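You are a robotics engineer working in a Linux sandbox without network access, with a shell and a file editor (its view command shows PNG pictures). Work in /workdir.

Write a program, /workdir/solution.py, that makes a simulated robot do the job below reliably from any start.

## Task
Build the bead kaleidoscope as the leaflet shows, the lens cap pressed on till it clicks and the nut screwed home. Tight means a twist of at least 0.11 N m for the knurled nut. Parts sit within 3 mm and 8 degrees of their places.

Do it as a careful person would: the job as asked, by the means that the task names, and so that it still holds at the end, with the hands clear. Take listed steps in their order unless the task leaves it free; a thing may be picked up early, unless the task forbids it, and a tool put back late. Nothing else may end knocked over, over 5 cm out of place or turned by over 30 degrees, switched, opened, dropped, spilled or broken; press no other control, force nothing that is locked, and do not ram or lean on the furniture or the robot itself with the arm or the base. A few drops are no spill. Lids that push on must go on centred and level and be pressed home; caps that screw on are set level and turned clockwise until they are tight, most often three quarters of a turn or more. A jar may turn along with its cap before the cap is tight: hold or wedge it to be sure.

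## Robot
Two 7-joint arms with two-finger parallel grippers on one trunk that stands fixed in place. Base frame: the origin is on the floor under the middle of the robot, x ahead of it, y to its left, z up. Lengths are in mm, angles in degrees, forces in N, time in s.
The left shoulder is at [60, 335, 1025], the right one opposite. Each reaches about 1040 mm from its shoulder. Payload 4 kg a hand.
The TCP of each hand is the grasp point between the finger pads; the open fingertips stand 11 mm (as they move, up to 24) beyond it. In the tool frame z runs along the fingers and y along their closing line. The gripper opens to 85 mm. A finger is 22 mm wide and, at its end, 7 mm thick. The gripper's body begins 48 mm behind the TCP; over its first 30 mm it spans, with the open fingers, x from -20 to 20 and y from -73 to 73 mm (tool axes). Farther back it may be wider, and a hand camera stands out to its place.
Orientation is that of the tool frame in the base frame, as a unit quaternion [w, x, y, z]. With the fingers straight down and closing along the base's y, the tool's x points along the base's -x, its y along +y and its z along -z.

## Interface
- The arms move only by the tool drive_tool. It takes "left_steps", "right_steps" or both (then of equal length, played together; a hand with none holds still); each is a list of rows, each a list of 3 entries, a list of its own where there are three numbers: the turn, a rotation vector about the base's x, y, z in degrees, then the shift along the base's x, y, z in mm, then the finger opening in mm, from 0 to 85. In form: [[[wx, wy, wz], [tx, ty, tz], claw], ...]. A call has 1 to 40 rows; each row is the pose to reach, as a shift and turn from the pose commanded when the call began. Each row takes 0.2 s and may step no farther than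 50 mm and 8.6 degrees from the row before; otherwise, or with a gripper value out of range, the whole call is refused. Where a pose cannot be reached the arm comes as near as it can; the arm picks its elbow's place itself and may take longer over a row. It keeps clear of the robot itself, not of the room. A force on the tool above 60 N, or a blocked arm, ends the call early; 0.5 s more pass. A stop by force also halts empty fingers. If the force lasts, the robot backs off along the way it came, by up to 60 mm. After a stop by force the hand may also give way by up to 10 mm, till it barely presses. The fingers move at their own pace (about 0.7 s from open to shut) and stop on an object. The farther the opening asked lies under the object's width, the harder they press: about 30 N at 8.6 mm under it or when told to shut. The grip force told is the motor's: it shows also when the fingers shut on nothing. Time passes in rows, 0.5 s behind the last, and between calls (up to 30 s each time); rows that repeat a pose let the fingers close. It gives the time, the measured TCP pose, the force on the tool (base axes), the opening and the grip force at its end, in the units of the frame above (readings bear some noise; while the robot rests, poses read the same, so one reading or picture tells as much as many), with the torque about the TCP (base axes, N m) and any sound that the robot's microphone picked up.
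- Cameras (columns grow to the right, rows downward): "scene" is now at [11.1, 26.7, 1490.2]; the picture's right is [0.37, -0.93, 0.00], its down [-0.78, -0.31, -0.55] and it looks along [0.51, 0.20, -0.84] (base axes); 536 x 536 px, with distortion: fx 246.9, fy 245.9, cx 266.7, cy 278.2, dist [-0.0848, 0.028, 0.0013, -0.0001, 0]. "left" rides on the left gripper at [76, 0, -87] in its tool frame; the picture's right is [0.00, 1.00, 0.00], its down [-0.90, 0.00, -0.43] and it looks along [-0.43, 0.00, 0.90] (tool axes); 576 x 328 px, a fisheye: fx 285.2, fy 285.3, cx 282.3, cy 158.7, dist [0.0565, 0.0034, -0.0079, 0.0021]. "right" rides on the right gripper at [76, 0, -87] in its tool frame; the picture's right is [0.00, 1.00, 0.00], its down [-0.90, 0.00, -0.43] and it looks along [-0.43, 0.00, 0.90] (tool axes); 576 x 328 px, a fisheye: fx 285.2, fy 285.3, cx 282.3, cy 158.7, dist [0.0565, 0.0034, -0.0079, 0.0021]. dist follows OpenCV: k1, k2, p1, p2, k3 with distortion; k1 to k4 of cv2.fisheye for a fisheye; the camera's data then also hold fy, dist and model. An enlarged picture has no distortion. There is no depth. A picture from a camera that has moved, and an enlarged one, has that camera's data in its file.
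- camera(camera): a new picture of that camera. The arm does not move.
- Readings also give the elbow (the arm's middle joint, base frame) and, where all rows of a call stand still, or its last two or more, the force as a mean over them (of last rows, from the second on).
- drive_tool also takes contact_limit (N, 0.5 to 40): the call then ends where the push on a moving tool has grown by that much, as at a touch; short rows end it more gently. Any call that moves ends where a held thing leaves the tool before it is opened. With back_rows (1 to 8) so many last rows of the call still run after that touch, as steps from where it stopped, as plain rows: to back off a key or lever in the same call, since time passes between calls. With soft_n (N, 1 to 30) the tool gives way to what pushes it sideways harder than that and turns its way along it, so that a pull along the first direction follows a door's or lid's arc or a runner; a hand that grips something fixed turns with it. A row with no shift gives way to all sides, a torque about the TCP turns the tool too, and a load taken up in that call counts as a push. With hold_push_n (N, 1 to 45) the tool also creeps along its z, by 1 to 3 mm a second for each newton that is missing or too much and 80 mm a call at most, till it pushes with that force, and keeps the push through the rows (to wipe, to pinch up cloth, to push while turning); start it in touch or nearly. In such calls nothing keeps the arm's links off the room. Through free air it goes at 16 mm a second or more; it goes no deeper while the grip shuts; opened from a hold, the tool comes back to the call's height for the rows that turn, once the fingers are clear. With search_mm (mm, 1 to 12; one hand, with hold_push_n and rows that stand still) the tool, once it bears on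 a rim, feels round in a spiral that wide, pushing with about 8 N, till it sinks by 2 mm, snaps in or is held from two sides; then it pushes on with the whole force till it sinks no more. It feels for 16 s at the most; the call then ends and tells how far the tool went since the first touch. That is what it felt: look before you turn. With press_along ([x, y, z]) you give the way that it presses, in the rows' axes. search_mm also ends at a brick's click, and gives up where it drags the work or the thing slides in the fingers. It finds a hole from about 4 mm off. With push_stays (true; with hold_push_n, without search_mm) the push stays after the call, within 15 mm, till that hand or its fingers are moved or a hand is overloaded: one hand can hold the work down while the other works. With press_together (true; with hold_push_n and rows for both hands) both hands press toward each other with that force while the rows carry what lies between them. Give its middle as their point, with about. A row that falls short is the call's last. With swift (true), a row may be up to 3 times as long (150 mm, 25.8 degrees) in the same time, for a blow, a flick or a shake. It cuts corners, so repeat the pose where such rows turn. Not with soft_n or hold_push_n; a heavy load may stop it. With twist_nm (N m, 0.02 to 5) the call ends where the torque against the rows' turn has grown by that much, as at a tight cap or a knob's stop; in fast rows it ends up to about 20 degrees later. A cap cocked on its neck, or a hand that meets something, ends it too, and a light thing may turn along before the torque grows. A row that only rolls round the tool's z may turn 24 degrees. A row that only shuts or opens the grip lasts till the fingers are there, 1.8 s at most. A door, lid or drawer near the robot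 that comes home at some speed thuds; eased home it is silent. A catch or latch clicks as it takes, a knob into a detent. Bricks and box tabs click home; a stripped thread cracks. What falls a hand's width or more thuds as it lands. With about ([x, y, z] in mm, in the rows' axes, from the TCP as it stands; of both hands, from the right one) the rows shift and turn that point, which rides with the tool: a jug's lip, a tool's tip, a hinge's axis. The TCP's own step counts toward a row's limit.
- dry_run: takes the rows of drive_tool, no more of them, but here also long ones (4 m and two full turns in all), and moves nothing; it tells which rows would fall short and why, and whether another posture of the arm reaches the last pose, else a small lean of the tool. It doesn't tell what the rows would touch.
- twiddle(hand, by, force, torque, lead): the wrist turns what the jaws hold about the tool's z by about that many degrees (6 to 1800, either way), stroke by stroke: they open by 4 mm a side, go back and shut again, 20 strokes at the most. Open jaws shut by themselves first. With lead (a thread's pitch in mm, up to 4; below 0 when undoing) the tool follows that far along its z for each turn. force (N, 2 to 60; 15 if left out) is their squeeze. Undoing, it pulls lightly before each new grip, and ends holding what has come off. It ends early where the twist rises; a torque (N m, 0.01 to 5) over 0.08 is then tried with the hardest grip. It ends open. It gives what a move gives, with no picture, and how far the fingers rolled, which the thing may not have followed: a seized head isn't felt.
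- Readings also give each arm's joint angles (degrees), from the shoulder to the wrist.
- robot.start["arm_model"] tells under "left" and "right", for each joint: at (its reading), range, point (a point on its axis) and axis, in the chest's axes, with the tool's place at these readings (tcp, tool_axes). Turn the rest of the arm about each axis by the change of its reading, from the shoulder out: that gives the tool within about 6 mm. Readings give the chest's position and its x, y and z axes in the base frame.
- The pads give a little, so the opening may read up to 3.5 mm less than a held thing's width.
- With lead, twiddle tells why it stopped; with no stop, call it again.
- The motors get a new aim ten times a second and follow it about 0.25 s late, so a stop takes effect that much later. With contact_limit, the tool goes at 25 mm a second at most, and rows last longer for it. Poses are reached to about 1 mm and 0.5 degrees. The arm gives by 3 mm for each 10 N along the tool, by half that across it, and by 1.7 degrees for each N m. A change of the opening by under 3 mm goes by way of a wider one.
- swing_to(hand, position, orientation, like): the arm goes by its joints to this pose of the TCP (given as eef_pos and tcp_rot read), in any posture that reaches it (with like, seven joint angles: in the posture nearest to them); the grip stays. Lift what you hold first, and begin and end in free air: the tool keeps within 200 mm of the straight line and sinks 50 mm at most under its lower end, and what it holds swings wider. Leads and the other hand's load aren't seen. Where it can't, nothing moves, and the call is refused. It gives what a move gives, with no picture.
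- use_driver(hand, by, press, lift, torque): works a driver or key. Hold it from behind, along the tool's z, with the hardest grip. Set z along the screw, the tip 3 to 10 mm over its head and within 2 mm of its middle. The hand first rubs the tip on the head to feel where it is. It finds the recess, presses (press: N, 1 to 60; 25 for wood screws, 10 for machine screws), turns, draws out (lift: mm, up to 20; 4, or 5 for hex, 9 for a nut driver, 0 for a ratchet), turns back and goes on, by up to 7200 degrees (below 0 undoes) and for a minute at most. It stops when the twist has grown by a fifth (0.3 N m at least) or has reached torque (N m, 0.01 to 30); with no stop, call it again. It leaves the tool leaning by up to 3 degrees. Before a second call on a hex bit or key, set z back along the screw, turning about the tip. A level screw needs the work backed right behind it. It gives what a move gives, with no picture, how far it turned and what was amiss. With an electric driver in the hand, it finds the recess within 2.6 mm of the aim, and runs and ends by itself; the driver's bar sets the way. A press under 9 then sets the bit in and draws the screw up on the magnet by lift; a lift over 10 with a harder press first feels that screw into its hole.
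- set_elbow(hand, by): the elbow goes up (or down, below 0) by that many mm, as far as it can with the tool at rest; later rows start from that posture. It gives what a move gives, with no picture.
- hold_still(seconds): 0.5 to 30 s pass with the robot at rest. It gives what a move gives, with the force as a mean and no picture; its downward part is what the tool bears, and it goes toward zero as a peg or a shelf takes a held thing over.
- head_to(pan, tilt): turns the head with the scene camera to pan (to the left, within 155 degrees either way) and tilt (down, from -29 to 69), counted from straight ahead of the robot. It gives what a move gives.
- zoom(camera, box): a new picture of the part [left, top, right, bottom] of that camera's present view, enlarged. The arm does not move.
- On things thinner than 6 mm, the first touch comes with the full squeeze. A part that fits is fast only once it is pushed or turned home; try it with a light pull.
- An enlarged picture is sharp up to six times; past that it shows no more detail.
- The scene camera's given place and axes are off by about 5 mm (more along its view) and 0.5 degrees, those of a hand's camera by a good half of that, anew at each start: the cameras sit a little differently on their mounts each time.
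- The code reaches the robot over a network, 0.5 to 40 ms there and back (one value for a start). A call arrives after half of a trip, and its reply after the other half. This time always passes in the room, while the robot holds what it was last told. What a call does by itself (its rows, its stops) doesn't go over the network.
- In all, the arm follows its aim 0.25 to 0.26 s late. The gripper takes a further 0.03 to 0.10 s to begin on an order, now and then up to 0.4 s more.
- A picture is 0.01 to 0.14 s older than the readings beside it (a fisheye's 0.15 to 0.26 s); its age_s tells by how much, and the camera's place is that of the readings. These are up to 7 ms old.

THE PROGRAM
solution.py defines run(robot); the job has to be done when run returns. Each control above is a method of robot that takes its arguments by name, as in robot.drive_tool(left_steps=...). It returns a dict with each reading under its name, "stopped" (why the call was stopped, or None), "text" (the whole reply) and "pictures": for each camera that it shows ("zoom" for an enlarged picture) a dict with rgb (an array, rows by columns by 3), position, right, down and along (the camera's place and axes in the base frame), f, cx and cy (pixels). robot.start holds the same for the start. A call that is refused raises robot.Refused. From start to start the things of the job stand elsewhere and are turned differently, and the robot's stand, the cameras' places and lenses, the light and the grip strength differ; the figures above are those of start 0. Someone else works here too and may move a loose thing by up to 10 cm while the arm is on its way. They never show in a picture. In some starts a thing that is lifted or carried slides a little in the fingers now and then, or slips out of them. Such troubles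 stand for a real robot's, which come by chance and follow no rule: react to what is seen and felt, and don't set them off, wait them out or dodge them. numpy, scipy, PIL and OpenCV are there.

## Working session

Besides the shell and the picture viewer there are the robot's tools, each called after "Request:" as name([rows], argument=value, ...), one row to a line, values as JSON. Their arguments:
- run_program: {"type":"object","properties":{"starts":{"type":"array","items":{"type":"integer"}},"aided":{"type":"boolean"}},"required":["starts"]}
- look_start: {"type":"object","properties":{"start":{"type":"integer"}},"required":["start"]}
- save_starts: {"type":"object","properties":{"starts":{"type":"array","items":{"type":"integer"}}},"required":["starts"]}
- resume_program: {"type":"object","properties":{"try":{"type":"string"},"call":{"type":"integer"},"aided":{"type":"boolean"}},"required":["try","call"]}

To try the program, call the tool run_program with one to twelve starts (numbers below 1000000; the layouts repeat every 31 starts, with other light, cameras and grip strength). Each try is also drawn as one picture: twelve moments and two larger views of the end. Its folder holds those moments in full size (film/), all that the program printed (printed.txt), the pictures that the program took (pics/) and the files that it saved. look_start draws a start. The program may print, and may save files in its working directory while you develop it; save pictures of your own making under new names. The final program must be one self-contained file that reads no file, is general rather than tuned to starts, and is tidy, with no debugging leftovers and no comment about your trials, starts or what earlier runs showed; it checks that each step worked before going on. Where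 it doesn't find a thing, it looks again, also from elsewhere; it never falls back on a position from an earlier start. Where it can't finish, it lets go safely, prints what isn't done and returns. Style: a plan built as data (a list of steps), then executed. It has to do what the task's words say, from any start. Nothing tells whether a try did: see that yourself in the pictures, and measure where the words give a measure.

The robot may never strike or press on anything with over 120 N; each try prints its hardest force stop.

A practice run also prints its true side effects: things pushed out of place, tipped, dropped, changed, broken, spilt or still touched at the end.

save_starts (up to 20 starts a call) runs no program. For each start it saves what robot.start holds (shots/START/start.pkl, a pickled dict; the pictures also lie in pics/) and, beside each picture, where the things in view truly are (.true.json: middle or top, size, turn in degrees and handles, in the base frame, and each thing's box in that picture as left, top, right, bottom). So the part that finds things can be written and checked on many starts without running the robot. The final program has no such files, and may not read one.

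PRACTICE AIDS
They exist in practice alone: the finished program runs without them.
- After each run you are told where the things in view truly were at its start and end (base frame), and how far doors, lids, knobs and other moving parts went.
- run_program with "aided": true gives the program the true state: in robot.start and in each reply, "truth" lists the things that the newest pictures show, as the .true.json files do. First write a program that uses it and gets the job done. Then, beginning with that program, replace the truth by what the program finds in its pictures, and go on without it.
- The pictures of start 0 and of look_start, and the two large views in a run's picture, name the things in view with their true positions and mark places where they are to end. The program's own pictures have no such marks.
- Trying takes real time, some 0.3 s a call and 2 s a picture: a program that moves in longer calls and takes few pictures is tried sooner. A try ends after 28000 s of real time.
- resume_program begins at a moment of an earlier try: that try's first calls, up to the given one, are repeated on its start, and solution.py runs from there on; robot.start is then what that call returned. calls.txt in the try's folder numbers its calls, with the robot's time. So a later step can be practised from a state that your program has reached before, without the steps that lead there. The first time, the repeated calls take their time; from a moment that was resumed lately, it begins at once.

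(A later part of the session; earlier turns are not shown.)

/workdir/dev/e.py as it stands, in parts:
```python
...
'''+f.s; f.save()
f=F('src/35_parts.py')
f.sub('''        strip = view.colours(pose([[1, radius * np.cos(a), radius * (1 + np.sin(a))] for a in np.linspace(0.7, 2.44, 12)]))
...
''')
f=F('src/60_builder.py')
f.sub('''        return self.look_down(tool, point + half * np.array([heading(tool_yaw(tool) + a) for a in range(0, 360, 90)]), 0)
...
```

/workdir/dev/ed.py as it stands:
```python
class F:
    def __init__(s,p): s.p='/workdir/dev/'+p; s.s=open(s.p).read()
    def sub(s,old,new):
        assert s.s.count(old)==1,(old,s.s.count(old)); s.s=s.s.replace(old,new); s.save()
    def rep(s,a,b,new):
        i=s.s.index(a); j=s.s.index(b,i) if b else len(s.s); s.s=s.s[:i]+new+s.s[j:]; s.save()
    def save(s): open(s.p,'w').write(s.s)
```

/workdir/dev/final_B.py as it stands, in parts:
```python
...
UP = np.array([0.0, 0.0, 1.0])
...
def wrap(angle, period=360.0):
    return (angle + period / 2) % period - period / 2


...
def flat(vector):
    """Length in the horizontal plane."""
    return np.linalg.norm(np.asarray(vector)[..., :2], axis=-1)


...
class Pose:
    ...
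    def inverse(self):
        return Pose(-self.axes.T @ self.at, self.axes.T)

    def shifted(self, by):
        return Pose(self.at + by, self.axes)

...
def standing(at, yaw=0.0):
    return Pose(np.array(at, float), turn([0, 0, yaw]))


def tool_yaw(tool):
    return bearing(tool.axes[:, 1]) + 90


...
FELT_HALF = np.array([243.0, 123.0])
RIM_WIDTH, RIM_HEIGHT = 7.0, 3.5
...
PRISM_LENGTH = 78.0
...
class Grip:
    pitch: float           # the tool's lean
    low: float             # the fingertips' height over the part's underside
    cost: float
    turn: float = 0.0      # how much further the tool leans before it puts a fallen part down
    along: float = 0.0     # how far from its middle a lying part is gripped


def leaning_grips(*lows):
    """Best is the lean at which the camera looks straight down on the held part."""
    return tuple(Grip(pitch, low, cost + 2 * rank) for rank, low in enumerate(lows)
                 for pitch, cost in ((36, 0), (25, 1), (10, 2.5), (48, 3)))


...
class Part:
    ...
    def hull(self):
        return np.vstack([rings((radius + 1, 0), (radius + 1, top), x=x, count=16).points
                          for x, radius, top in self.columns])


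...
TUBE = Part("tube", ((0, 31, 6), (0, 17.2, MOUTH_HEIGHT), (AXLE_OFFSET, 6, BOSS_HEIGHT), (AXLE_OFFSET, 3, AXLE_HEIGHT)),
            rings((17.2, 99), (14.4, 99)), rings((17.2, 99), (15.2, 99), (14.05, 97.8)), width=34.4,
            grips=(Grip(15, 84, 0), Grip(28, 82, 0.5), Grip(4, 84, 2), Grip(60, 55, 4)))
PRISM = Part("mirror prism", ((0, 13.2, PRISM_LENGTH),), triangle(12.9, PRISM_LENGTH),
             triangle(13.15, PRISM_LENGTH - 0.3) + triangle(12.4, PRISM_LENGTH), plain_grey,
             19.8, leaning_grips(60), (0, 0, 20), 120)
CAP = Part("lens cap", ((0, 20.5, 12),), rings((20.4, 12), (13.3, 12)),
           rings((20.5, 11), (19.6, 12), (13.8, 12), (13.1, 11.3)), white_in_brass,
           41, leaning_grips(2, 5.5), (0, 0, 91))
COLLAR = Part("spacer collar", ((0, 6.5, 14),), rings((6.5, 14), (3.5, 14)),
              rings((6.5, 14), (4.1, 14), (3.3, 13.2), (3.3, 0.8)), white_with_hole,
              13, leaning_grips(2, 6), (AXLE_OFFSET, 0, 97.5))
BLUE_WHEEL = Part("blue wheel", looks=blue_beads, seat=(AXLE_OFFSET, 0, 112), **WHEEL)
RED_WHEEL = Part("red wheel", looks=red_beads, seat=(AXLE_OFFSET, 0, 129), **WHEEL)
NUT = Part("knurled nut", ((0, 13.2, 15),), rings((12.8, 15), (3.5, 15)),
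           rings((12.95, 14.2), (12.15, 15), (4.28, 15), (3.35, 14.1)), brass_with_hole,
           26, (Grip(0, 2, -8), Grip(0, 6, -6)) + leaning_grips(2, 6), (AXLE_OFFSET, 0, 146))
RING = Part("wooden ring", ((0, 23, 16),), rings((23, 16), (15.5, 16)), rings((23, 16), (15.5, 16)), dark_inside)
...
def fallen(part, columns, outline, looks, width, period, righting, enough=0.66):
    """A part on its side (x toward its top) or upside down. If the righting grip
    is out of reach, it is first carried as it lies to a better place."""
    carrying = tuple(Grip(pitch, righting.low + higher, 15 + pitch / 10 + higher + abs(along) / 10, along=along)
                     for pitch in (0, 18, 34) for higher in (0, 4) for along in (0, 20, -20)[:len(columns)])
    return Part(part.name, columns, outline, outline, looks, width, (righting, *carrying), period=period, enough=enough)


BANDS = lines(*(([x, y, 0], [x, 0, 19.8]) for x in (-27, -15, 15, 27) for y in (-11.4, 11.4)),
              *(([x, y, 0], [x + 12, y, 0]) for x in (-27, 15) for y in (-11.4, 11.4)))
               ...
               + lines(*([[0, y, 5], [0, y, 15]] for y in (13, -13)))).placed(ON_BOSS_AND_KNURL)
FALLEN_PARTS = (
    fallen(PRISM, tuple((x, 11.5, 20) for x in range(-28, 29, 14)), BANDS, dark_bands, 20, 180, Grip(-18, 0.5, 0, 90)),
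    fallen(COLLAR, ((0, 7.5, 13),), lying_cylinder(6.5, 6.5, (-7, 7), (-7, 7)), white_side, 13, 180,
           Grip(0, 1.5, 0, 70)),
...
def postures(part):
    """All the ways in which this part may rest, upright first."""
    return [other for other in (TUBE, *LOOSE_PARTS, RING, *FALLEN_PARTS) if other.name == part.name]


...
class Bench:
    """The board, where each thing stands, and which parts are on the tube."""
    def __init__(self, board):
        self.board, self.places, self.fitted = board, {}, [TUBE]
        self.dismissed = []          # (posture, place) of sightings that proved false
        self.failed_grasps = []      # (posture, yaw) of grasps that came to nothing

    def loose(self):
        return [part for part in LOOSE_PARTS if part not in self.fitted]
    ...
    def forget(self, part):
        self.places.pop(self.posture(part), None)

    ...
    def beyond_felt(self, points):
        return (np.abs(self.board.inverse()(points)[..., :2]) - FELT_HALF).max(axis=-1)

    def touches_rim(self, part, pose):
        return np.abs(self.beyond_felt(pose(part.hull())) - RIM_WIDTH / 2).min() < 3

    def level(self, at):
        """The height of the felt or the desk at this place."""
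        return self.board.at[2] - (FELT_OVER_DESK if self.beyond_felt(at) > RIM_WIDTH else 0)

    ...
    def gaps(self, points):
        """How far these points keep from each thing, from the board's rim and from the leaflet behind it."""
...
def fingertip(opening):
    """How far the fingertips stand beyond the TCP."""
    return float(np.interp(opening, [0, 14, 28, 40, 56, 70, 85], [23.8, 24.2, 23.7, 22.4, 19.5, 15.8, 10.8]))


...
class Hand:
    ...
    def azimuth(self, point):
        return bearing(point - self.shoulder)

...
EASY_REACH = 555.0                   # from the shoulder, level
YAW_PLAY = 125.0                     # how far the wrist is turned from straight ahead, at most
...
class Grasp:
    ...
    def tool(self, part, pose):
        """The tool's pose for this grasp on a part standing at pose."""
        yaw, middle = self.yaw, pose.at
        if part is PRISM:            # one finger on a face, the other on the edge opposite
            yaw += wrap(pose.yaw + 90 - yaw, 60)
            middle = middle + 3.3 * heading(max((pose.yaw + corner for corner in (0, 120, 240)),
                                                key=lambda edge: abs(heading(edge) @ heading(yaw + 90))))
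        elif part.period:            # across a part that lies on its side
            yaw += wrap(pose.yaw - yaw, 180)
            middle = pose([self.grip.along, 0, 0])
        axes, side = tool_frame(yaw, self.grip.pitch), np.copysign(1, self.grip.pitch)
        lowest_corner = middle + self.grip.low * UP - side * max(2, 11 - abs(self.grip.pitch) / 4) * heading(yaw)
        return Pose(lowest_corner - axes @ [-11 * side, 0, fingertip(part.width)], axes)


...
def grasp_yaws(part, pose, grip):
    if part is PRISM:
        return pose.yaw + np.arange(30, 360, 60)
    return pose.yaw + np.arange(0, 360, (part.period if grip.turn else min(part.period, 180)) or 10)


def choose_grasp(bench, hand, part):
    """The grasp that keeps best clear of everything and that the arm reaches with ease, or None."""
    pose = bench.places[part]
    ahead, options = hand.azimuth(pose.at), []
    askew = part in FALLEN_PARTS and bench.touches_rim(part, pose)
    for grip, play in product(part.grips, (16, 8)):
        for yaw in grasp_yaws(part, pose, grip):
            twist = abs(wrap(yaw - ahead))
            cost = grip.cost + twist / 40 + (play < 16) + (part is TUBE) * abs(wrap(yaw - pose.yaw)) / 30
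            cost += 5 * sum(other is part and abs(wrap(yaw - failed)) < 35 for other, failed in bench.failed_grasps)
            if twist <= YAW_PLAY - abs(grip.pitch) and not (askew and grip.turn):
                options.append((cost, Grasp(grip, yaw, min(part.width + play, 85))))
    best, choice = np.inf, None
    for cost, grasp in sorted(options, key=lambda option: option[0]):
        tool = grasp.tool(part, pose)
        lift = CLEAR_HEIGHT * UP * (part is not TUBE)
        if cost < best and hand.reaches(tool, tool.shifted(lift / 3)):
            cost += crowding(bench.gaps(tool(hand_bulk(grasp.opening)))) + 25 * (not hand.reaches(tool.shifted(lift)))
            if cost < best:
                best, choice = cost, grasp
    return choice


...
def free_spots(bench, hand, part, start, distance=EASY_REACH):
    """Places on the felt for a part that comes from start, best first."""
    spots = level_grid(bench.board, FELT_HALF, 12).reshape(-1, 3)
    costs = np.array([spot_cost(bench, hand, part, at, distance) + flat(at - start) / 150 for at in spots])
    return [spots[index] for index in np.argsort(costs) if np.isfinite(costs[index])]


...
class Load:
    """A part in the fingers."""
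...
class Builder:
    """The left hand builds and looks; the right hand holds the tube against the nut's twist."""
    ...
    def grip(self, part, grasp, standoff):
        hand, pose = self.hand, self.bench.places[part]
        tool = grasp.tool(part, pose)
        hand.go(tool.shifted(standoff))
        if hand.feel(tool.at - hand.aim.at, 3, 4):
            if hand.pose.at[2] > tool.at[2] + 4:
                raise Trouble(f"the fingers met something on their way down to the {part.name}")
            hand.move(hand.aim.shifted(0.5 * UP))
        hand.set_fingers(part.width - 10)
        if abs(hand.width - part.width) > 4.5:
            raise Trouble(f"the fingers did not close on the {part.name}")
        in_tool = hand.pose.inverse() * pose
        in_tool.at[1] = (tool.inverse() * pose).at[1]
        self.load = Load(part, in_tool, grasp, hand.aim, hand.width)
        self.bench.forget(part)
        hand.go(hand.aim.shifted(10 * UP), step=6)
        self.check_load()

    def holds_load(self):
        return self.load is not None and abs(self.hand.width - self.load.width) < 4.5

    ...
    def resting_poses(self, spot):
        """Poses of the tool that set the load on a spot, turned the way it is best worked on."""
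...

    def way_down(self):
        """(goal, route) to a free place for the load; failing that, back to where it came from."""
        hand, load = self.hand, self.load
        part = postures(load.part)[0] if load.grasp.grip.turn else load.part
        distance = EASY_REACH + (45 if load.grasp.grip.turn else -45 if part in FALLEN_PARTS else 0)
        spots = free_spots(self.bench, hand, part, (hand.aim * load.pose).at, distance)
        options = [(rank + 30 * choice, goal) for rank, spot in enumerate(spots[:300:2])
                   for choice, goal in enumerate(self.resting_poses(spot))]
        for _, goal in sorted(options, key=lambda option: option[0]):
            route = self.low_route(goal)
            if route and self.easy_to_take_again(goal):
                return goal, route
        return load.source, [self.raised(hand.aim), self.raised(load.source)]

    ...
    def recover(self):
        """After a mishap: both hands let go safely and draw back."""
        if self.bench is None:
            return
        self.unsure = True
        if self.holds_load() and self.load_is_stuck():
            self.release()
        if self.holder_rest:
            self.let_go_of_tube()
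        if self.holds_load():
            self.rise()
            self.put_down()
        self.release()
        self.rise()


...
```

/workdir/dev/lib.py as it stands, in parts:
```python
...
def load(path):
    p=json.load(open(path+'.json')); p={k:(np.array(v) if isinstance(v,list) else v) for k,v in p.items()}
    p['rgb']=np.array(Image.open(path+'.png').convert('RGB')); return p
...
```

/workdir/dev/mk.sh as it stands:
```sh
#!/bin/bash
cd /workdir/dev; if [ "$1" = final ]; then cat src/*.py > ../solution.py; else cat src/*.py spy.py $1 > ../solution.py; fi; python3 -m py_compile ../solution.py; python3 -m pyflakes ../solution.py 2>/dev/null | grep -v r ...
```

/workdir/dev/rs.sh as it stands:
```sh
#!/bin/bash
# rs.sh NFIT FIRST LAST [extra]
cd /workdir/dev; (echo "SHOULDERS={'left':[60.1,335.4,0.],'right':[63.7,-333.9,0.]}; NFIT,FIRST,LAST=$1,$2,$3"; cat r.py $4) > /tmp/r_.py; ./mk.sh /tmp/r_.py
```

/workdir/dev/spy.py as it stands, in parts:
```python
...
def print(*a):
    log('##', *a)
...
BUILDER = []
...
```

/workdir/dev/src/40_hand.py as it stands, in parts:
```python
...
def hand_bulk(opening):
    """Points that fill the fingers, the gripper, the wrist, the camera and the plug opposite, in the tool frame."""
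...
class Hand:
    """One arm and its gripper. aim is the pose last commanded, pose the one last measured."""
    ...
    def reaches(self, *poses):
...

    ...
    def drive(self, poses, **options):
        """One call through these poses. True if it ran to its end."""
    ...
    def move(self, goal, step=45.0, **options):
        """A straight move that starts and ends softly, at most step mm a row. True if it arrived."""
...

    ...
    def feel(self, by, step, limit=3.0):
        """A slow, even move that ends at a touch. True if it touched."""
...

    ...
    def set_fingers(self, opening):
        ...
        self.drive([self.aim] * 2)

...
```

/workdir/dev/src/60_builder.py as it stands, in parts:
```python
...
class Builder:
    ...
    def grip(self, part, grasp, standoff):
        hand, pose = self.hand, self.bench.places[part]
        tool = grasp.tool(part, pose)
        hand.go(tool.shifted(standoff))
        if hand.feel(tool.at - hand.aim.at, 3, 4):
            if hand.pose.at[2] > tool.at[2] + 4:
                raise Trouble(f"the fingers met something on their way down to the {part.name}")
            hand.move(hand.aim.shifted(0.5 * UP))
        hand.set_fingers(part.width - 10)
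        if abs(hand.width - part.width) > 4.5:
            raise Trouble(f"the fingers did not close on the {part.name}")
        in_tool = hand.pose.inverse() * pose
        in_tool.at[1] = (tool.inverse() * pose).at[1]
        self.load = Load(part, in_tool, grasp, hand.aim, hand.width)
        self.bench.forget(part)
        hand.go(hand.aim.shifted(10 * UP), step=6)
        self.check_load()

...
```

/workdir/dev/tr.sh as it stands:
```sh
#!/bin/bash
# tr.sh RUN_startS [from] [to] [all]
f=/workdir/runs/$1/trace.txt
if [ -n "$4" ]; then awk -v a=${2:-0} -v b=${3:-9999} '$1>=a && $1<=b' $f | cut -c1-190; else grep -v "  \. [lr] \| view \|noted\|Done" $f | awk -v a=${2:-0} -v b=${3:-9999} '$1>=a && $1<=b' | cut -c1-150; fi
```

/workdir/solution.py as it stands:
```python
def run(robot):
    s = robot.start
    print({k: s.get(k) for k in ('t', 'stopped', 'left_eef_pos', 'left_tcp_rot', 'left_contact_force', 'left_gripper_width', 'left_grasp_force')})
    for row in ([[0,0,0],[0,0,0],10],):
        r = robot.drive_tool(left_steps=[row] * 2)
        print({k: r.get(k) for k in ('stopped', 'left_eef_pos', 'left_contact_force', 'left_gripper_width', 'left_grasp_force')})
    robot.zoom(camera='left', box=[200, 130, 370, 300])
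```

```bash
cd /workdir/dev && python3 - <<'EOF'
from ed import F
b = F('src/60_builder.py')
b.sub('''        if hand.feel(tool.at - hand.aim.at, 3, 4):
''', '''        deeper = 5 * UP * (grasp.grip.low < 1)      # a lying prism holds only by its edges, flush with the surface
        if hand.feel(tool.at - deeper - hand.aim.at, 3, 4):
''')
EOF
./rs.sh 0 2 3; awk 'NR>40 && NR<110{printf "%s:%s:%s  ", $1,$2,substr($4,1,2)}' ../runs/039_start119/calls.txt; echo; grep -n "snap\|click" ../runs/027_start77/trace.txt ../runs/028_start77/trace.txt ../runs/027_start78/trace.txt | cut -c1-220
```

```text
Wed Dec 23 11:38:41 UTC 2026
41:82.7:dr  42:85.1:dr  43:86.3:dr  44:87.8:dr  45:89.3:dr  46:89.3:zo  47:91.6:dr  48:91.7:zo  49:95.5:dr  50:99.3:dr  51:99.3:zo  52:100.7:dr  53:103.8:dr  54:105.9:dr  55:107.3:dr  56:109.2:dr  57:111.6:dr  58:111.7:zo  59:113.6:dr  60:116.9:dr  61:117.8:dr  62:124.8:dr  63:126.0:dr  64:127.5:dr  65:129.4:dr  66:129.4:zo  67:132.4:dr  68:132.5:zo  69:135.8:dr  70:142.3:dr  71:142.3:zo  72:143.7:dr  73:145.6:dr  74:148.6:dr  75:148.6:zo  76:151.6:dr  77:151.6:zo  78:154.4:dr  79:160.9:dr  80:160.9:zo  81:162.3:dr  82:164.3:dr  83:165.7:dr  84:167.0:dr  85:169.0:dr  86:171.7:dr  87:171.8:zo  88:173.3:dr  89:176.7:dr  90:177.6:dr  91:181.0:dr  92:182.2:dr  93:183.6:dr  94:185.0:dr  95:185.0:zo  96:186.7:dr  97:189.7:dr  98:195.8:dr  99:196.8:dr  100:198.1:dr  101:200.8:dr  102:200.9:zo  103:204.4:dr  104:211.2:dr  105:211.2:zo  106:212.4:dr  107:214.2:dr  108:215.5:dr  109:216.8:dr  
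../runs/027_start77/trace.txt:96: 72  137  564  . l 2 [644.9, 273.2, 858.3] F [0.4, 0.4, 0.1] Tz -0.01 w 53.4 0.2 j [ 34  38  26 109  42   8 -77]  snap
../runs/027_start77/trace.txt:106: 79  152  619 ## Done: press the lens cap on till it clicks
../runs/028_start77/trace.txt:1:  1  137  155  . l 2 [644.9, 273.5, 858.3] F [0.5, 0.3, -0.3] Tz 0.0 w 53.5 0.0 j [ 34  38  26 109  42   8 -77]  snap
../runs/027_start78/trace.txt:129: 94  185  930  . l 39 (conta, 22) [637.4, 389.3, 868.2] F [-1.4, -0.7, 2.7] Tz 0.0 w 28.0 0.1 j [ 19  35  21 110  55  11 -88] in row 36 (left hand): the force on the tool changed snap
../runs/027_start78/trace.txt:131: 95  186  936 ## Done: press the lens cap on till it clicks
```

Request:
resume_program(try="039_start118", call=34)

```text
start 118: the program ran to its end; ended at 253 s after 81 calls; force stops 0; side effects: scope prism is still touched; picture: runs/041_start118/film.png
truly, at the start (base frame, mm): kaleidoscope tube middle [674.0, 389.0, 817.0], turned -134.0 degrees; mirror prism middle [396.0, 508.0, 735.0], turned -88.0 degrees; spacer collar middle [558.0, 400.0, 746.0], turned 8.0 degrees; blue bead wheel middle [800.0, 234.0, 747.0], turned -47.0 degrees; red bead wheel middle [647.0, 242.0, 747.0], turned 126.0 degrees; lens cap middle [596.0, 357.0, 745.0], turned -40.0 degrees; knurled nut middle [524.0, 311.0, 746.0], turned -153.0 degrees; blue bead board middle [634.0, 333.0, 742.0], turned -47.0 degrees
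truly, at the end (base frame, mm): kaleidoscope tube middle [519.0, 475.0, 817.0], turned 39.0 degrees; mirror prism middle [396.0, 504.0, 735.0], turned -90.0 degrees; spacer collar middle [558.0, 400.0, 746.0], turned 8.0 degrees; blue bead wheel middle [800.0, 234.0, 747.0], turned -47.0 degrees; red bead wheel middle [647.0, 242.0, 747.0], turned 126.0 degrees; lens cap middle [596.0, 357.0, 745.0], turned -40.0 degrees; knurled nut middle [524.0, 311.0, 746.0], turned -153.0 degrees; blue bead board middle [634.0, 333.0, 742.0], turned -47.0 degrees
39 slide the mirror prism into the tube: the left hand did not get through (stopped in row 4 (left hand): the held thing left the tool; the commanded pos
59 slide the mirror prism into the tube: the left hand did not get through (stopped in row 4 (left hand): the held thing left the tool; the commanded pos
81 slide the mirror prism into the tube: the left hand did not get through (stopped in row 4 (left hand): the held thing left the tool; the commanded pos
ABORTED
twist 0.00 wall 598
```

```bash
cd /workdir/dev && ./mk.sh final >/dev/null; ./tr.sh 041_start118 28 60 all | grep -v " view " | cut -c1-175; python3 - <<'EOF'
import pickle, glob
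import json
for k in (0,):
    t = json.load(open('/workdir/shots/3/pics/000_scene.true.json'))
    print(t if not isinstance(t, list) else [x for x in t if 'prism' in x['name']])
EOF
```

```text
 28  139  284 TUBE [517.7 474.1 740. ] 39
 29  142  285  . l 8 [329.4, 449.7, 1039.5] F [0.8, -0.7, -0.3] Tz 0.0 w 85.1 0.1 j [-25 -17 -10 127  12  48 -34]  
 30  142  300 noted (mirror prism#1, ([396, 510, 731]))
 30  142  300 found mirror prism#1 [396.2 510.2 731. ] 1
 31  151  305  . l 13 [399.8, 511.0, 932.1] F [0.2, -0.3, 0.1] Tz 0.01 w 35.8 0.0 j [-24  29  -2  93   8  75  18]  
 32  157  312  . l 6 (conta, 6) [398.5, 513.8, 792.0] F [0.6, 0.3, 0.9] Tz 0.02 w 35.8 0.1 j [-24  42  -1 101   9  54  16]  
 33  158  312  . l 2 (conta, 6) [399.4, 508.8, 790.8] F [-0.4, 0.0, -0.3] Tz -0.02 w 35.8 0.1 j [-23  42  -1 101   9  54  15]  
 34  158  323 close True mirror prism#1 [396.7 510.5 731. ] 1
 35  160  324  . l 2 [400.5, 509.0, 783.7] F [0.1, 0.0, -0.1] Tz -0.04 w 35.8 0.0 j [-23  43  -1 101   9  53  15]  
 36  162  328  . l 11 (conta, 4) [401.3, 507.0, 755.2] F [0.4, -0.3, 1.2] Tz 0.03 w 35.8 0.2 j [-23  46   0 101   9  49  14] in row 11 (left hand): the force on the tool chang
 37  163  328  . l 2 [401.3, 507.0, 755.2] F [0.8, -0.2, -0.1] Tz 0.01 w 35.8 0.0 j [-23  46   0 101   9  49  14]  
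 38  165  330  . l 2 [401.9, 506.4, 756.6] F [0.4, -1.0, 2.3] Tz 0.01 w 20.4 31.6 j [-23  46   0 101   9  50  14]  
 39  166  331  . l 4 [401.2, 507.6, 765.9] F [0.1, -1.0, 0.0] Tz 0.03 w 10.6 0.1 j [-23  45   0 101   9  51  15] in row 4 (left hand): the held thing left the tool;  
 39  166  331 ## slide the mirror prism into the tube: the left hand did not get through (stopped in row 4 (left hand): the held thing left the tool; the commanded pose is now
 40  167  332  . l 2 [401.2, 507.6, 765.9] F [1.1, -0.4, 0.5] Tz 0.01 w 22.5 0.0 j [-23  45   0 101   9  51  15]  
 41  170  334  . l 8 [402.1, 507.5, 945.5] F [1.7, 0.4, 0.0] Tz 0.01 w 22.5 0.0 j [-23  28  -1  91   7  77  18]  
 42  173  337  . l 13 [459.3, 424.6, 948.9] F [0.0, 0.7, -0.2] Tz 0.0 w 85.0 0.2 j [ 12   9  15 123  27  31 -60]  
 44  174  352  . l 3 [436.0, 405.0, 948.2] F [-0.2, 0.5, -0.3] Tz 0.0 w 85.0 0.1 j [ 16   6  15 127  31  32 -69]  
 45  174  365 SEATED mirror prism False [517.7 474.1 740. ] 39 None
 46  177  366  . l 4 [486.0, 446.3, 948.4] F [-0.3, 0.6, -0.3] Tz 0.01 w 85.0 0.0 j [  8  13  15 119  23  30 -54]  
 47  177  378 TUBE [518. 474. 740.] 39
 48  179  380  . l 6 [412.8, 439.5, 1048.5] F [-0.6, -0.4, 0.0] Tz 0.02 w 85.0 0.2 j [ 10  -6  13 117  22  50 -51]  
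 49  179  399 noted (knurled nut, ([522, 311, 740])) (spacer collar, ([557, 400, 740])) (mirror prism#1, ([396, 508, 731]))
 50  184  402  . l 4 [327.9, 445.8, 1039.9] F [1.3, 0.0, -0.1] Tz 0.0 w 85.0 0.0 j [ 11 -18  14 127  26  53 -53]  
 51  184  421 noted (mirror prism#1, ([395, 507, 731]))
 51  184  421 found mirror prism#1 [395.5 507.2 731. ] 0
 52  193  428  . l 11 [396.2, 506.7, 929.7] F [-0.3, 0.9, 0.1] Tz -0.03 w 36.3 0.0 j [  0  19  36 110 -14  55  42]  
 53  199  436  . l 6 (conta, 6) [392.9, 506.3, 789.3] F [0.7, 0.2, -1.0] Tz -0.04 w 36.3 0.1 j [-10  34  24 120 -27  31  54]  
 54  199  450 close True mirror prism#1 [395.7 507.6 731. ] 0
 55  201  452  . l 2 [392.7, 508.1, 782.8] F [0.8, -0.2, 0.4] Tz 0.03 w 36.3 0.0 j [-11  35  24 120 -28  30  55]  
 56  204  454  . l 11 (conta, 4) [395.3, 507.3, 752.9] F [0.6, 0.7, 1.3] Tz 0.01 w 36.3 0.1 j [-13  40  21 120 -32  25  58] in row 11 (left hand): the force on the tool change
 57  205  458  . l 2 [395.3, 507.2, 752.9] F [0.1, 0.4, 1.2] Tz 0.01 w 36.3 0.0 j [-13  40  21 120 -32  25  58]  
 58  206  459  . l 2 [395.5, 507.0, 754.3] F [0.0, -1.5, 3.1] Tz 0.01 w 20.5 31.8 j [-13  39  21 120 -32  25  58]  
 59  208  462  . l 4 [396.4, 508.3, 763.4] F [-0.9, 0.5, 1.0] Tz 0.0 w 10.8 0.3 j [-12  38  22 120 -30  28  57] in row 4 (left hand): the held thing left the tool;  
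 59  208  462 ## slide the mirror prism into the tube: the left hand did not get through (stopped in row 4 (left hand): the held thing left the tool; the commanded pose is now
 60  209  464  . l 2 [396.4, 508.3, 763.4] F [-0.2, -0.1, -0.6] Tz -0.03 w 22.6 0.1 j [-12  38  22 120 -30  28  57]  
{'time_s': 0.0, 'things': [{'name': 'kaleidoscope tube', 'centre': [702.0, 351.0, 817.0], 'size': [65.0, 62.0, 157.0], 'yaw': 89.0, 'tilt': 0, 'foot_top_z': [739.0, 896.0], 'box': [254, 227, 270, 267]}, {'name': 'mirror prism', 'centre': [450.0, 433.0, 747.0], 'size': [20.0, 23.0, 78.0], 'yaw': -141.0, 'tilt': 94, 'foot_top_z': [729.0, 765.0], 'box': [200, 293, 223, 304]}, {'name': 'spacer collar', 'centre': [625.0, 368.0, 746.0], 'size': [14.0, 14.0, 14.0], 'yaw': 57.0, 'tilt': 0, 'foot_top_z': [739.0, 753.0]}, {'name': 'blue bead wheel', 'centre': [825.0, 200.0, 747.0], 'size': [77.0, 77.0, 17.0], 'yaw': -47.0, 'tilt': 0, 'foot_top_z': [739.0, 756.0], 'box': [299, 245, 318, 259]}, {'name': 'red bead wheel', 'centre': [724.0, 108.0, 747.0], 'size': [77.0, 77.0, 17.0], 'yaw': 79.0, 'tilt': 0, 'foot_top_z': [739.0, 756.0], 'box': [313, 267, 333, 284]}, {'name': 'lens cap', 'centre': [700.0, 236.0, 745.0], 'size': [42.0, 42.0, 12.0], 'yaw': 126.0, 'tilt': 0, 'foot_top_z': [739.0, 751.0], 'box': [284, 264, 295, 274]}, {'name': 'knurled nut', 'centre': [518.0, 430.0, 746.0], 'size': [27.0, 25.0, 15.0], 'yaw': 53.0, 'tilt': 0, 'foot_top_z': [739.0, 754.0], 'box': [218, 282, 225, 289]}]}
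```

```bash
cd /workdir/dev && cat > /tmp/exp.py <<'EOF'

def _run(spy):
    st = dict(spy.r.start); st['arm_model'] = {k: {'point': [None, p]} for k, p in {'left':[60.1,335.4,0.],'right':[63.7,-333.9,0.]}.items()}
    spy.start = st; h = Hand(spy, 'left'); h.partner = Hand(spy, 'right'); BUILDER.append(type('B', (), {'twist': 0}))
    part = FALLEN_PARTS[0]
    def truth():
        r = spy.camera(camera='left'); t = [x for x in r['truth'] if 'prism' in x['name']]
        return t[0] if t else None
    t = truth()
    for pitch, squeeze, press in TRIES:
        h.opening = 36; h.move(h.aim.shifted((790 - h.aim.at[2]) * UP))
        pose = standing([*t['centre'][:2], 729.5], t['yaw'] + 90)
        tool = Grasp(Grip(pitch, 0, 0), 0, 36).tool(part, pose)
        h.move(tool.shifted(30 * UP)); h.move(tool.shifted(30 * UP)); h.move(tool.shifted(8 * UP)); h.feel(-14 * UP, 1.2, 3)
        z0 = h.pose.at[2]
        h.drive([h.aim.shifted(-press * UP)] * 2); h.set_fingers(20 - squeeze); w, f, fz = h.width, spy.hold_still(seconds=.5)['left_grasp_force'], h.force[2]
        h.move(h.aim.shifted(8 * UP), step=6); w1 = h.width
        h.drive([h.aim] * 15); w2 = h.width; t2 = truth()
        builtins.print('pitch', pitch, 'sq', squeeze, 'press', press, 'z %.1f' % z0, 'w', w, f, 'Fz', fz, '->', w1, w2, t2 and (t2['centre'], t2['tilt']))
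        h.feel(-10 * UP, 1.2, 3); h.set_fingers(36); t = truth() or t
TRIES = [(-18, 10, 0), (-18, 3, 0), (-18, 10, 3), (-18, 19, 0), (-8, 10, 0), (0, 10, 0), (0, 3, 0), (0, 10, -2), (18, 10, 0), (34, 10, 0), (-18, 10, -2), (-18, 10, 0)]
EOF
./mk.sh /tmp/exp.py
```

```text
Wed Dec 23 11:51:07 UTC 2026
```

Request:
resume_program(try="039_start118", call=41, aided=true)

```text
start 118: the program ran to its end; ended at 319 s after 169 calls; force stops 0; side effects: scope board is still touched; picture: runs/042_start118/film.png
truly, at the start (base frame, mm): kaleidoscope tube middle [674.0, 389.0, 817.0], turned -134.0 degrees; mirror prism middle [396.0, 508.0, 735.0], turned -88.0 degrees; spacer collar middle [558.0, 400.0, 746.0], turned 8.0 degrees; blue bead wheel middle [800.0, 234.0, 747.0], turned -47.0 degrees; red bead wheel middle [647.0, 242.0, 747.0], turned 126.0 degrees; lens cap middle [596.0, 357.0, 745.0], turned -40.0 degrees; knurled nut middle [524.0, 311.0, 746.0], turned -153.0 degrees; blue bead board middle [634.0, 333.0, 742.0], turned -47.0 degrees
truly, at the end (base frame, mm): kaleidoscope tube middle [516.0, 472.0, 817.0], turned 47.0 degrees; mirror prism middle [387.0, 473.0, 735.0], turned -66.0 degrees; spacer collar middle [558.0, 400.0, 746.0], turned 8.0 degrees; blue bead wheel middle [800.0, 234.0, 747.0], turned -47.0 degrees; red bead wheel middle [648.0, 242.0, 747.0], turned 126.0 degrees; lens cap middle [597.0, 357.0, 745.0], turned -40.0 degrees; knurled nut middle [524.0, 310.0, 746.0], turned -153.0 degrees; blue bead board middle [635.0, 333.0, 742.0], turned -47.0 degrees
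pitch -18 sq 10 press 0 z 755.3 w 20.2 31.5 Fz 2.3 -> 12.1 12.1 ([395.0, 505.0, 735.0], 90)
pitch -18 sq 3 press 0 z 755.2 w 21.1 9.9 Fz 2.4 -> 16.8 16.8 ([395.0, 502.0, 735.0], 90)
pitch -18 sq 10 press 3 z 755.2 w 21.0 31.2 Fz 10.3 -> 16.9 16.5 ([394.0, 499.0, 735.0], 90)
pitch -18 sq 19 press 0 z 755.2 w 19.8 34.8 Fz 3.3 -> 11.8 11.8 ([394.0, 497.0, 735.0], 90)
pitch -8 sq 10 press 0 z 754.3 w 20.5 30.0 Fz 3.3 -> 13.2 13.2 ([393.0, 493.0, 735.0], 90)
pitch 0 sq 10 press 0 z 753.0 w 20.6 31.2 Fz 3.5 -> 13.2 13.2 ([390.0, 491.0, 735.0], 90)
pitch 0 sq 3 press 0 z 753.0 w 20.6 10.0 Fz 3.9 -> 16.8 16.8 ([389.0, 488.0, 735.0], 90)
pitch 0 sq 10 press -2 z 752.9 w 17.5 23.0 Fz 2.8 -> 12.9 12.9 ([387.0, 485.0, 736.0], 90)
pitch 18 sq 10 press 0 z 760.0 w 15.7 17.4 Fz 3.1 -> 9.3 9.3 ([386.0, 480.0, 735.0], 90)
pitch 34 sq 10 press 0 z 773.8 w 9.6 0.1 Fz -1.1 -> 9.6 9.6 ([386.0, 480.0, 735.0], 90)
pitch -18 sq 10 press -2 z 760.3 w 13.6 10.0 Fz 2.3 -> 10.1 10.1 ([387.0, 476.0, 735.0], 90)
pitch -18 sq 10 press 0 z 766.6 w 10.3 0.1 Fz 1.0 -> 10.3 10.3 ([387.0, 473.0, 735.0], 90)
twist 0.00 wall 658
```

```bash
cd /workdir/dev && python3 - <<'EOF'
from ed import F
import subprocess
def where(text):
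    return 'src/' + subprocess.check_output(['grep', '-lF', text, *__import__('glob').glob('src/*.py')], text=True).split('/')[1].strip()
p = F('src/35_parts.py')
p.sub('''    along: float = 0.0     # how far from its middle a lying part is gripped
''', '''    along: float = 0.0     # how far from its middle a lying part is gripped
    span: float = 0.0      # the length of a lying part that is gripped by its ends
''')
p.sub('''def leaning_grips(*lows):''', '''def leaning_grips(*lows, span=0.0):''')
p.sub('''Grip(pitch, low, cost + 2 * rank) for rank''', '''Grip(pitch, low, cost + 2 * rank, span=span) for rank''')
p.sub('''FALLEN_PARTS = (
    fallen(PRISM, tuple((x, 11.5, 20) for x in range(-28, 29, 14)), BANDS, dark_bands, 20, 180, Grip(-18, 0.5, 0, 90)),
''', '''LYING_PRISM = fallen(PRISM, tuple((x, 11.4, 20) for x in np.linspace(-27, 27, 5)), BANDS, dark_bands, 20, 180,
                     Grip(-18, 0.5, 0, 90))
BY_THE_ENDS = leaning_grips(5, 14, span=PRISM_LENGTH)
FALLEN_PARTS = (
    LYING_PRISM,
''')
b = F('src/38_bench.py')
b.sub('''        self.failed_grasps = []      # (posture, yaw) of grasps that came to nothing
''', '''        self.failed_grasps = []      # (posture, yaw) of grasps that came to nothing
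        self.prism_slides = False    # whether the fingers have slid off the slopes of the lying prism
''')
b.sub('''    def level(self, at):
''', '''    def lies_along_rim(self, pose):
        return np.abs(self.beyond_felt(pose([[-35, 0, 0], [35, 0, 0]])) - RIM_WIDTH / 2).max() < 7

    def level(self, at):
''')
g = F('src/50_grasps.py')
g.sub('''        elif part.period:            # across a part that lies on its side
            yaw += wrap(pose.yaw - yaw, 180)
''', '''        elif part.period:            # across a part that lies on its side, or by its ends
            yaw += wrap(pose.yaw + 90 * bool(self.grip.span) - yaw, 180)
''')
g.sub('''fingertip(part.width)], axes)''', '''fingertip(self.grip.span or part.width)], axes)''')
g.sub('''        return pose.yaw + np.arange(30, 360, 60)
''', '''        return pose.yaw + np.arange(30, 360, 60)
    if grip.span:
        return pose.yaw + 90, pose.yaw - 90
''')
g.sub('''def choose_grasp(bench, hand, part):
''', '''def usable_grips(bench, part, pose):
    """A part that leans on the rim is first laid flat. A prism that the fingers slide off is first carried
    by its ends and laid along the rim, where they reach under its edges."""
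    if part is LYING_PRISM and bench.lies_along_rim(pose):
        return part.grips
    if part is LYING_PRISM and bench.prism_slides:
        return BY_THE_ENDS
    return [grip for grip in part.grips if not (grip.turn and bench.touches_rim(part, pose))]


def choose_grasp(bench, hand, part):
''')
g.sub('''    askew = part in FALLEN_PARTS and bench.touches_rim(part, pose)
    for grip, play in product(part.grips, (16, 8)):''', '''    for grip, play in product(usable_grips(bench, part, pose), (16, 8)):''')
g.sub('''            if twist <= YAW_PLAY - abs(grip.pitch) and not (askew and grip.turn):
                options.append((cost, Grasp(grip, yaw, min(part.width + play, 85))))''', '''            if twist <= YAW_PLAY - abs(grip.pitch):
                options.append((cost, Grasp(grip, yaw, min((grip.span or part.width) + play, 85))))''')
g.s = g.s.rstrip('\n') + '''


def places_on_rim(bench):
    """Free places for the prism, lying along the board's left or front rim, either way round."""
    x, y = -FELT_HALF - RIM_WIDTH / 2 + 0.5
    places = [(x, along, 90) for along in range(-70, 71, 20)] + [(along, y, 0) for along in range(-190, 191, 20)]
    poses = [bench.board * standing([*at, RIM_HEIGHT], yaw + flip) for *at, yaw in places for flip in (0, 180)]
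    return [pose for pose in poses if bench.gaps(pose(LYING_PRISM.hull()))[:-2].min() > 6]


'''
g.save()
w = F('src/60_builder.py')
w.sub('''        hand, pose = self.hand, self.bench.places[part]
        tool = grasp.tool(part, pose)
''', '''        hand, pose, width = self.hand, self.bench.places[part], grasp.grip.span or part.width
        tool = grasp.tool(part, pose)
''')
w.sub('''      # a lying prism holds only by its edges, flush with the surface''', '''      # a lying prism is gripped as low as the fingers get''')
w.sub('''        hand.set_fingers(part.width - 10)
        if abs(hand.width - part.width) > 4.5:
''', '''        hand.set_fingers(width - 10)
        if abs(hand.width - width) > 4.5:
''')
w.sub('''    def way_down(self):
        """(goal, route) to a free place for the load; failing that, back to where it came from."""
        hand, load = self.hand, self.load
        part = postures(load.part)[0] if load.grasp.grip.turn else load.part
        distance = EASY_REACH + (45 if load.grasp.grip.turn else -45 if part in FALLEN_PARTS else 0)
        spots = free_spots(self.bench, hand, part, (hand.aim * load.pose).at, distance)
        options = [(rank + 30 * choice, goal) for rank, spot in enumerate(spots[:300:2])
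                   for choice, goal in enumerate(self.resting_poses(spot))]
        for _, goal in sorted(options, key=lambda option: option[0]):
''', '''    def goals_on_felt(self):
        """(cost, tool pose) for each way to set the load on the felt."""
        hand, load = self.hand, self.load
        part = postures(load.part)[0] if load.grasp.grip.turn else load.part
        distance = EASY_REACH + (45 if load.grasp.grip.turn else -45 if part in FALLEN_PARTS else 0)
        spots = free_spots(self.bench, hand, part, (hand.aim * load.pose).at, distance)
        return [(rank + 30 * choice, goal) for rank, spot in enumerate(spots[:300:2])
                for choice, goal in enumerate(self.resting_poses(spot))]

    def goals_on_rim(self):
        """(cost, tool pose) for each way to lay the load along the rim."""
        goals = [place * self.load.pose.inverse() for place in places_on_rim(self.bench)]
        twists = [abs(wrap(tool_yaw(goal) - self.hand.azimuth(goal.at))) for goal in goals]
        return [(twist + flat(goal.at - self.hand.aim.at) / 10, goal)
                for twist, goal in zip(twists, goals) if twist < 90]

    def way_down(self):
        """(goal, route) to a free place for the load; failing that, back to where it came from."""
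        hand, load = self.hand, self.load
        options = self.goals_on_rim() if load.grasp.grip.span else self.goals_on_felt()
        for _, goal in sorted(options, key=lambda option: option[0]):
''')
w.sub('''        self.unsure = True
        if self.holds_load() and''', '''        self.unsure = True
        self.bench.prism_slides |= self.load is not None and self.load.part is LYING_PRISM
        if self.holds_load() and''')
EOF
./mk.sh final; awk 'length>120' ../solution.py; diff final_B.py ../solution.py | grep -c '^>'; grep -n -B4 -A3 "# -* the work" ../solution.py; python3 - <<'EOF'
import sys; sys.path.insert(0, '/workdir')
import pickle, numpy as np
from solution import *
st = pickle.load(open('/workdir/shots/0/start.pkl', 'rb'))
class R: start = st
B = Builder.__new__(Builder); B.hand = Hand(R, 'left'); B.load = None
B.bench = b = Bench(standing([634, 333, 739], -47)); b.prism_slides = True
for p, at, y in ((TUBE, (519, 475, 739), 39), (COLLAR, (558, 400, 739), 0), (BLUE_WHEEL, (800, 234, 739), 0), (RED_WHEEL, (647, 242, 739), 0), (CAP, (596, 357, 739), 0), (NUT, (524, 311, 739), 0), (RING, (585, 475, 739), 0)): b.places[p] = standing(at, y)
def trial(pose):
    b.places[LYING_PRISM] = pose; g = choose_grasp(b, B.hand, LYING_PRISM)
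    if not g: return 'no grasp'
    t = g.tool(LYING_PRISM, pose); B.load = Load(LYING_PRISM, t.inverse() * pose, g, t, 78); B.hand.aim = B.hand.pose = t.shifted(10 * UP); B.hand.width = 78; b.forget(LYING_PRISM)
    goal, route = B.way_down(); q = b.board.inverse() * goal * B.load.pose
    return (g.grip.pitch, g.grip.low, round(wrap(g.yaw)), 'BACK' if goal is t else (q.at.round().tolist(), round(tool_yaw(goal)), round(route[0].at[2] - goal.at[2])))
print(trial(standing([396, 508, 730], 1)))
rng = np.random.default_rng(0)
for _ in range(25):
    at = b.board([*(rng.uniform(-1, 1, 2) * [290, 140]), 0]); at[2] = b.level(at); pose = standing(at, rng.uniform(0, 180)); b.forget(LYING_PRISM)
    if b.gaps(pose(LYING_PRISM.hull()))[:-2].min() > 3: print(at.round(), round(pose.yaw), trial(pose))
EOF
```

```text
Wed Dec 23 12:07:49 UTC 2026
59
1013-    poses = [bench.board * standing([*at, RIM_HEIGHT], yaw + flip) for *at, yaw in places for flip in (0, 180)]
1014-    return [pose for pose in poses if bench.gaps(pose(LYING_PRISM.hull()))[:-2].min() > 6]
1015-
1016-
1017:# ---------------------------------------------------------------- the work
1018-
1019-HOLDER_POSTURE = [45, 65, 0, 90, 0, -40, 0]
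1020-HOLDER_PITCH = 68.0
(36, 14, 91, ([-130.0, -126.0, 4.0], 43, 12))
[507. 598. 730.] 164 (25, 14, 74, ([-170.0, -126.0, 3.0], 43, 179))
[723. 332. 739.] 98 (36, 5, 8, ([-130.0, -126.0, 4.0], 43, 30))
[680.  92. 730.] 131 (0, 0.5, -49, 'BACK')
[862. 164. 730.] 117 (36, 14, 27, ([110.0, -126.0, 3.0], 43, 12))
[727. 244. 739.] 56 (36, 5, -34, ([-130.0, -126.0, 3.0], 43, 30))
[708. 413. 739.] 168 (36, 14, 78, ([-130.0, -126.0, 3.0], 43, 30))
[733. 115. 739.] 112 (36, 5, 22, ([110.0, -126.0, 3.0], 43, 12))
[538. 573. 739.] 142 (10, 14, 52, ([-190.0, -126.0, 3.0], 43, 179))
[498. 336. 739.] 81 (25, 5, -9, ([-170.0, -126.0, 3.0], 43, 30))
[696. 156. 739.] 9 (36, 5, -81, ([110.0, -126.0, 4.0], 43, 12))
[606. 545. 739.] 66 (10, 14, -24, ([-190.0, -126.0, 4.0], 43, 179))
[704. 445. 739.] 90 (25, 5, 0, ([-170.0, -126.0, 3.0], 43, 95))
```

```bash
cd /workdir/dev && python3 - <<'EOF'
from ed import F
F('src/35_parts.py').sub("leaning_grips(5, 14, span", "leaning_grips(4, 9, span")
EOF
./mk.sh final; python3 - <<'EOF'
import sys; sys.path.insert(0, '/workdir')
import pickle, numpy as np
from solution import *
st = pickle.load(open('/workdir/shots/0/start.pkl', 'rb'))
class R: start = st
h = Hand(R, 'left'); b = Bench(standing([634, 333, 739], -47)); b.prism_slides = True
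for p, at, y in ((TUBE, (519, 475, 739), 39), (COLLAR, (558, 400, 739), 0), (NUT, (524, 311, 739), 0)): b.places[p] = standing(at, y)
pose = b.places[LYING_PRISM] = standing([396, 508, 730], 1)
for g in BY_THE_ENDS:
    t = Grasp(g, 91, 85).tool(LYING_PRISM, pose); print(g.pitch, g.low, h.reaches(t), b.gaps(t(hand_bulk(85))).round(1))
print(choose_grasp(b, h, LYING_PRISM))
EOF
./rs.sh 0 2 3
```

```text
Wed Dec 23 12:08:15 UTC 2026
36 4 True [ 18.1  30.7  64.4  67.4  91.3  97.3   4.1  17.6  31.1  17.6   4.1   1.
 158.4]
25 4 True [ 23.   30.7  64.4  67.4  97.6 111.7   4.1  17.6  31.1  17.6   4.1   0.5
 155.8]
10 4 True [ 27.7  31.7  64.4  67.4 110.5 138.1   4.1  17.6  31.1  17.6   4.1  -0.3
 149.2]
48 4 True [ 1.690e+01  3.070e+01  6.450e+01  6.750e+01  8.630e+01  7.630e+01
  4.100e+00  1.760e+01  3.110e+01  1.760e+01  4.100e+00 -1.000e-01
  1.614e+02]
36 9 True [ 23.1  30.7  64.4  67.4  91.3  97.3   4.1  17.6  31.1  17.6   4.1   2.7
 159.6]
25 9 True [ 28.   30.7  64.4  67.4  97.6 111.7   4.1  17.6  31.1  17.6   4.1   2.1
 157. ]
10 9 True [ 32.7  31.7  64.4  67.4 110.5 138.1   4.1  17.6  31.1  17.6   4.1   0.2
 150.4]
48 9 True [ 16.9  30.7  64.5  67.5  86.3  76.8   4.1  17.6  31.1  17.6   4.1   2.
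 162.7]
Grasp(grip=Grip(pitch=36, low=9, cost=2, turn=0.0, along=0.0, span=78.0), yaw=91.0, opening=85)
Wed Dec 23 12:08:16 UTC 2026
```

Request:
resume_program(try="039_start118", call=34, aided=true)

```text
start 118: the program ran to its end; ended at 321 s after 106 calls; force stops 0; side effects: none; picture: runs/043_start118/film.png
truly, at the start (base frame, mm): kaleidoscope tube middle [674.0, 389.0, 817.0], turned -134.0 degrees; mirror prism middle [396.0, 508.0, 735.0], turned -88.0 degrees; spacer collar middle [558.0, 400.0, 746.0], turned 8.0 degrees; blue bead wheel middle [800.0, 234.0, 747.0], turned -47.0 degrees; red bead wheel middle [647.0, 242.0, 747.0], turned 126.0 degrees; lens cap middle [596.0, 357.0, 745.0], turned -40.0 degrees; knurled nut middle [524.0, 311.0, 746.0], turned -153.0 degrees; blue bead board middle [634.0, 333.0, 742.0], turned -47.0 degrees
truly, at the end (base frame, mm): kaleidoscope tube middle [519.0, 475.0, 817.0], turned 39.0 degrees; mirror prism middle [522.0, 475.0, 798.0], turned 9.0 degrees; spacer collar middle [558.0, 400.0, 746.0], turned 8.0 degrees; blue bead wheel middle [800.0, 234.0, 747.0], turned -47.0 degrees; red bead wheel middle [647.0, 242.0, 747.0], turned 126.0 degrees; lens cap middle [596.0, 357.0, 745.0], turned -40.0 degrees; knurled nut middle [524.0, 311.0, 746.0], turned -153.0 degrees; blue bead board middle [634.0, 333.0, 742.0], turned -47.0 degrees; kaleidoscope leaflet middle [889.0, 490.0, 863.0], turned -41.0 degrees
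42 slide the mirror prism into the tube: the mirror prism slipped from the fingers
twist 0.00 wall 667
```

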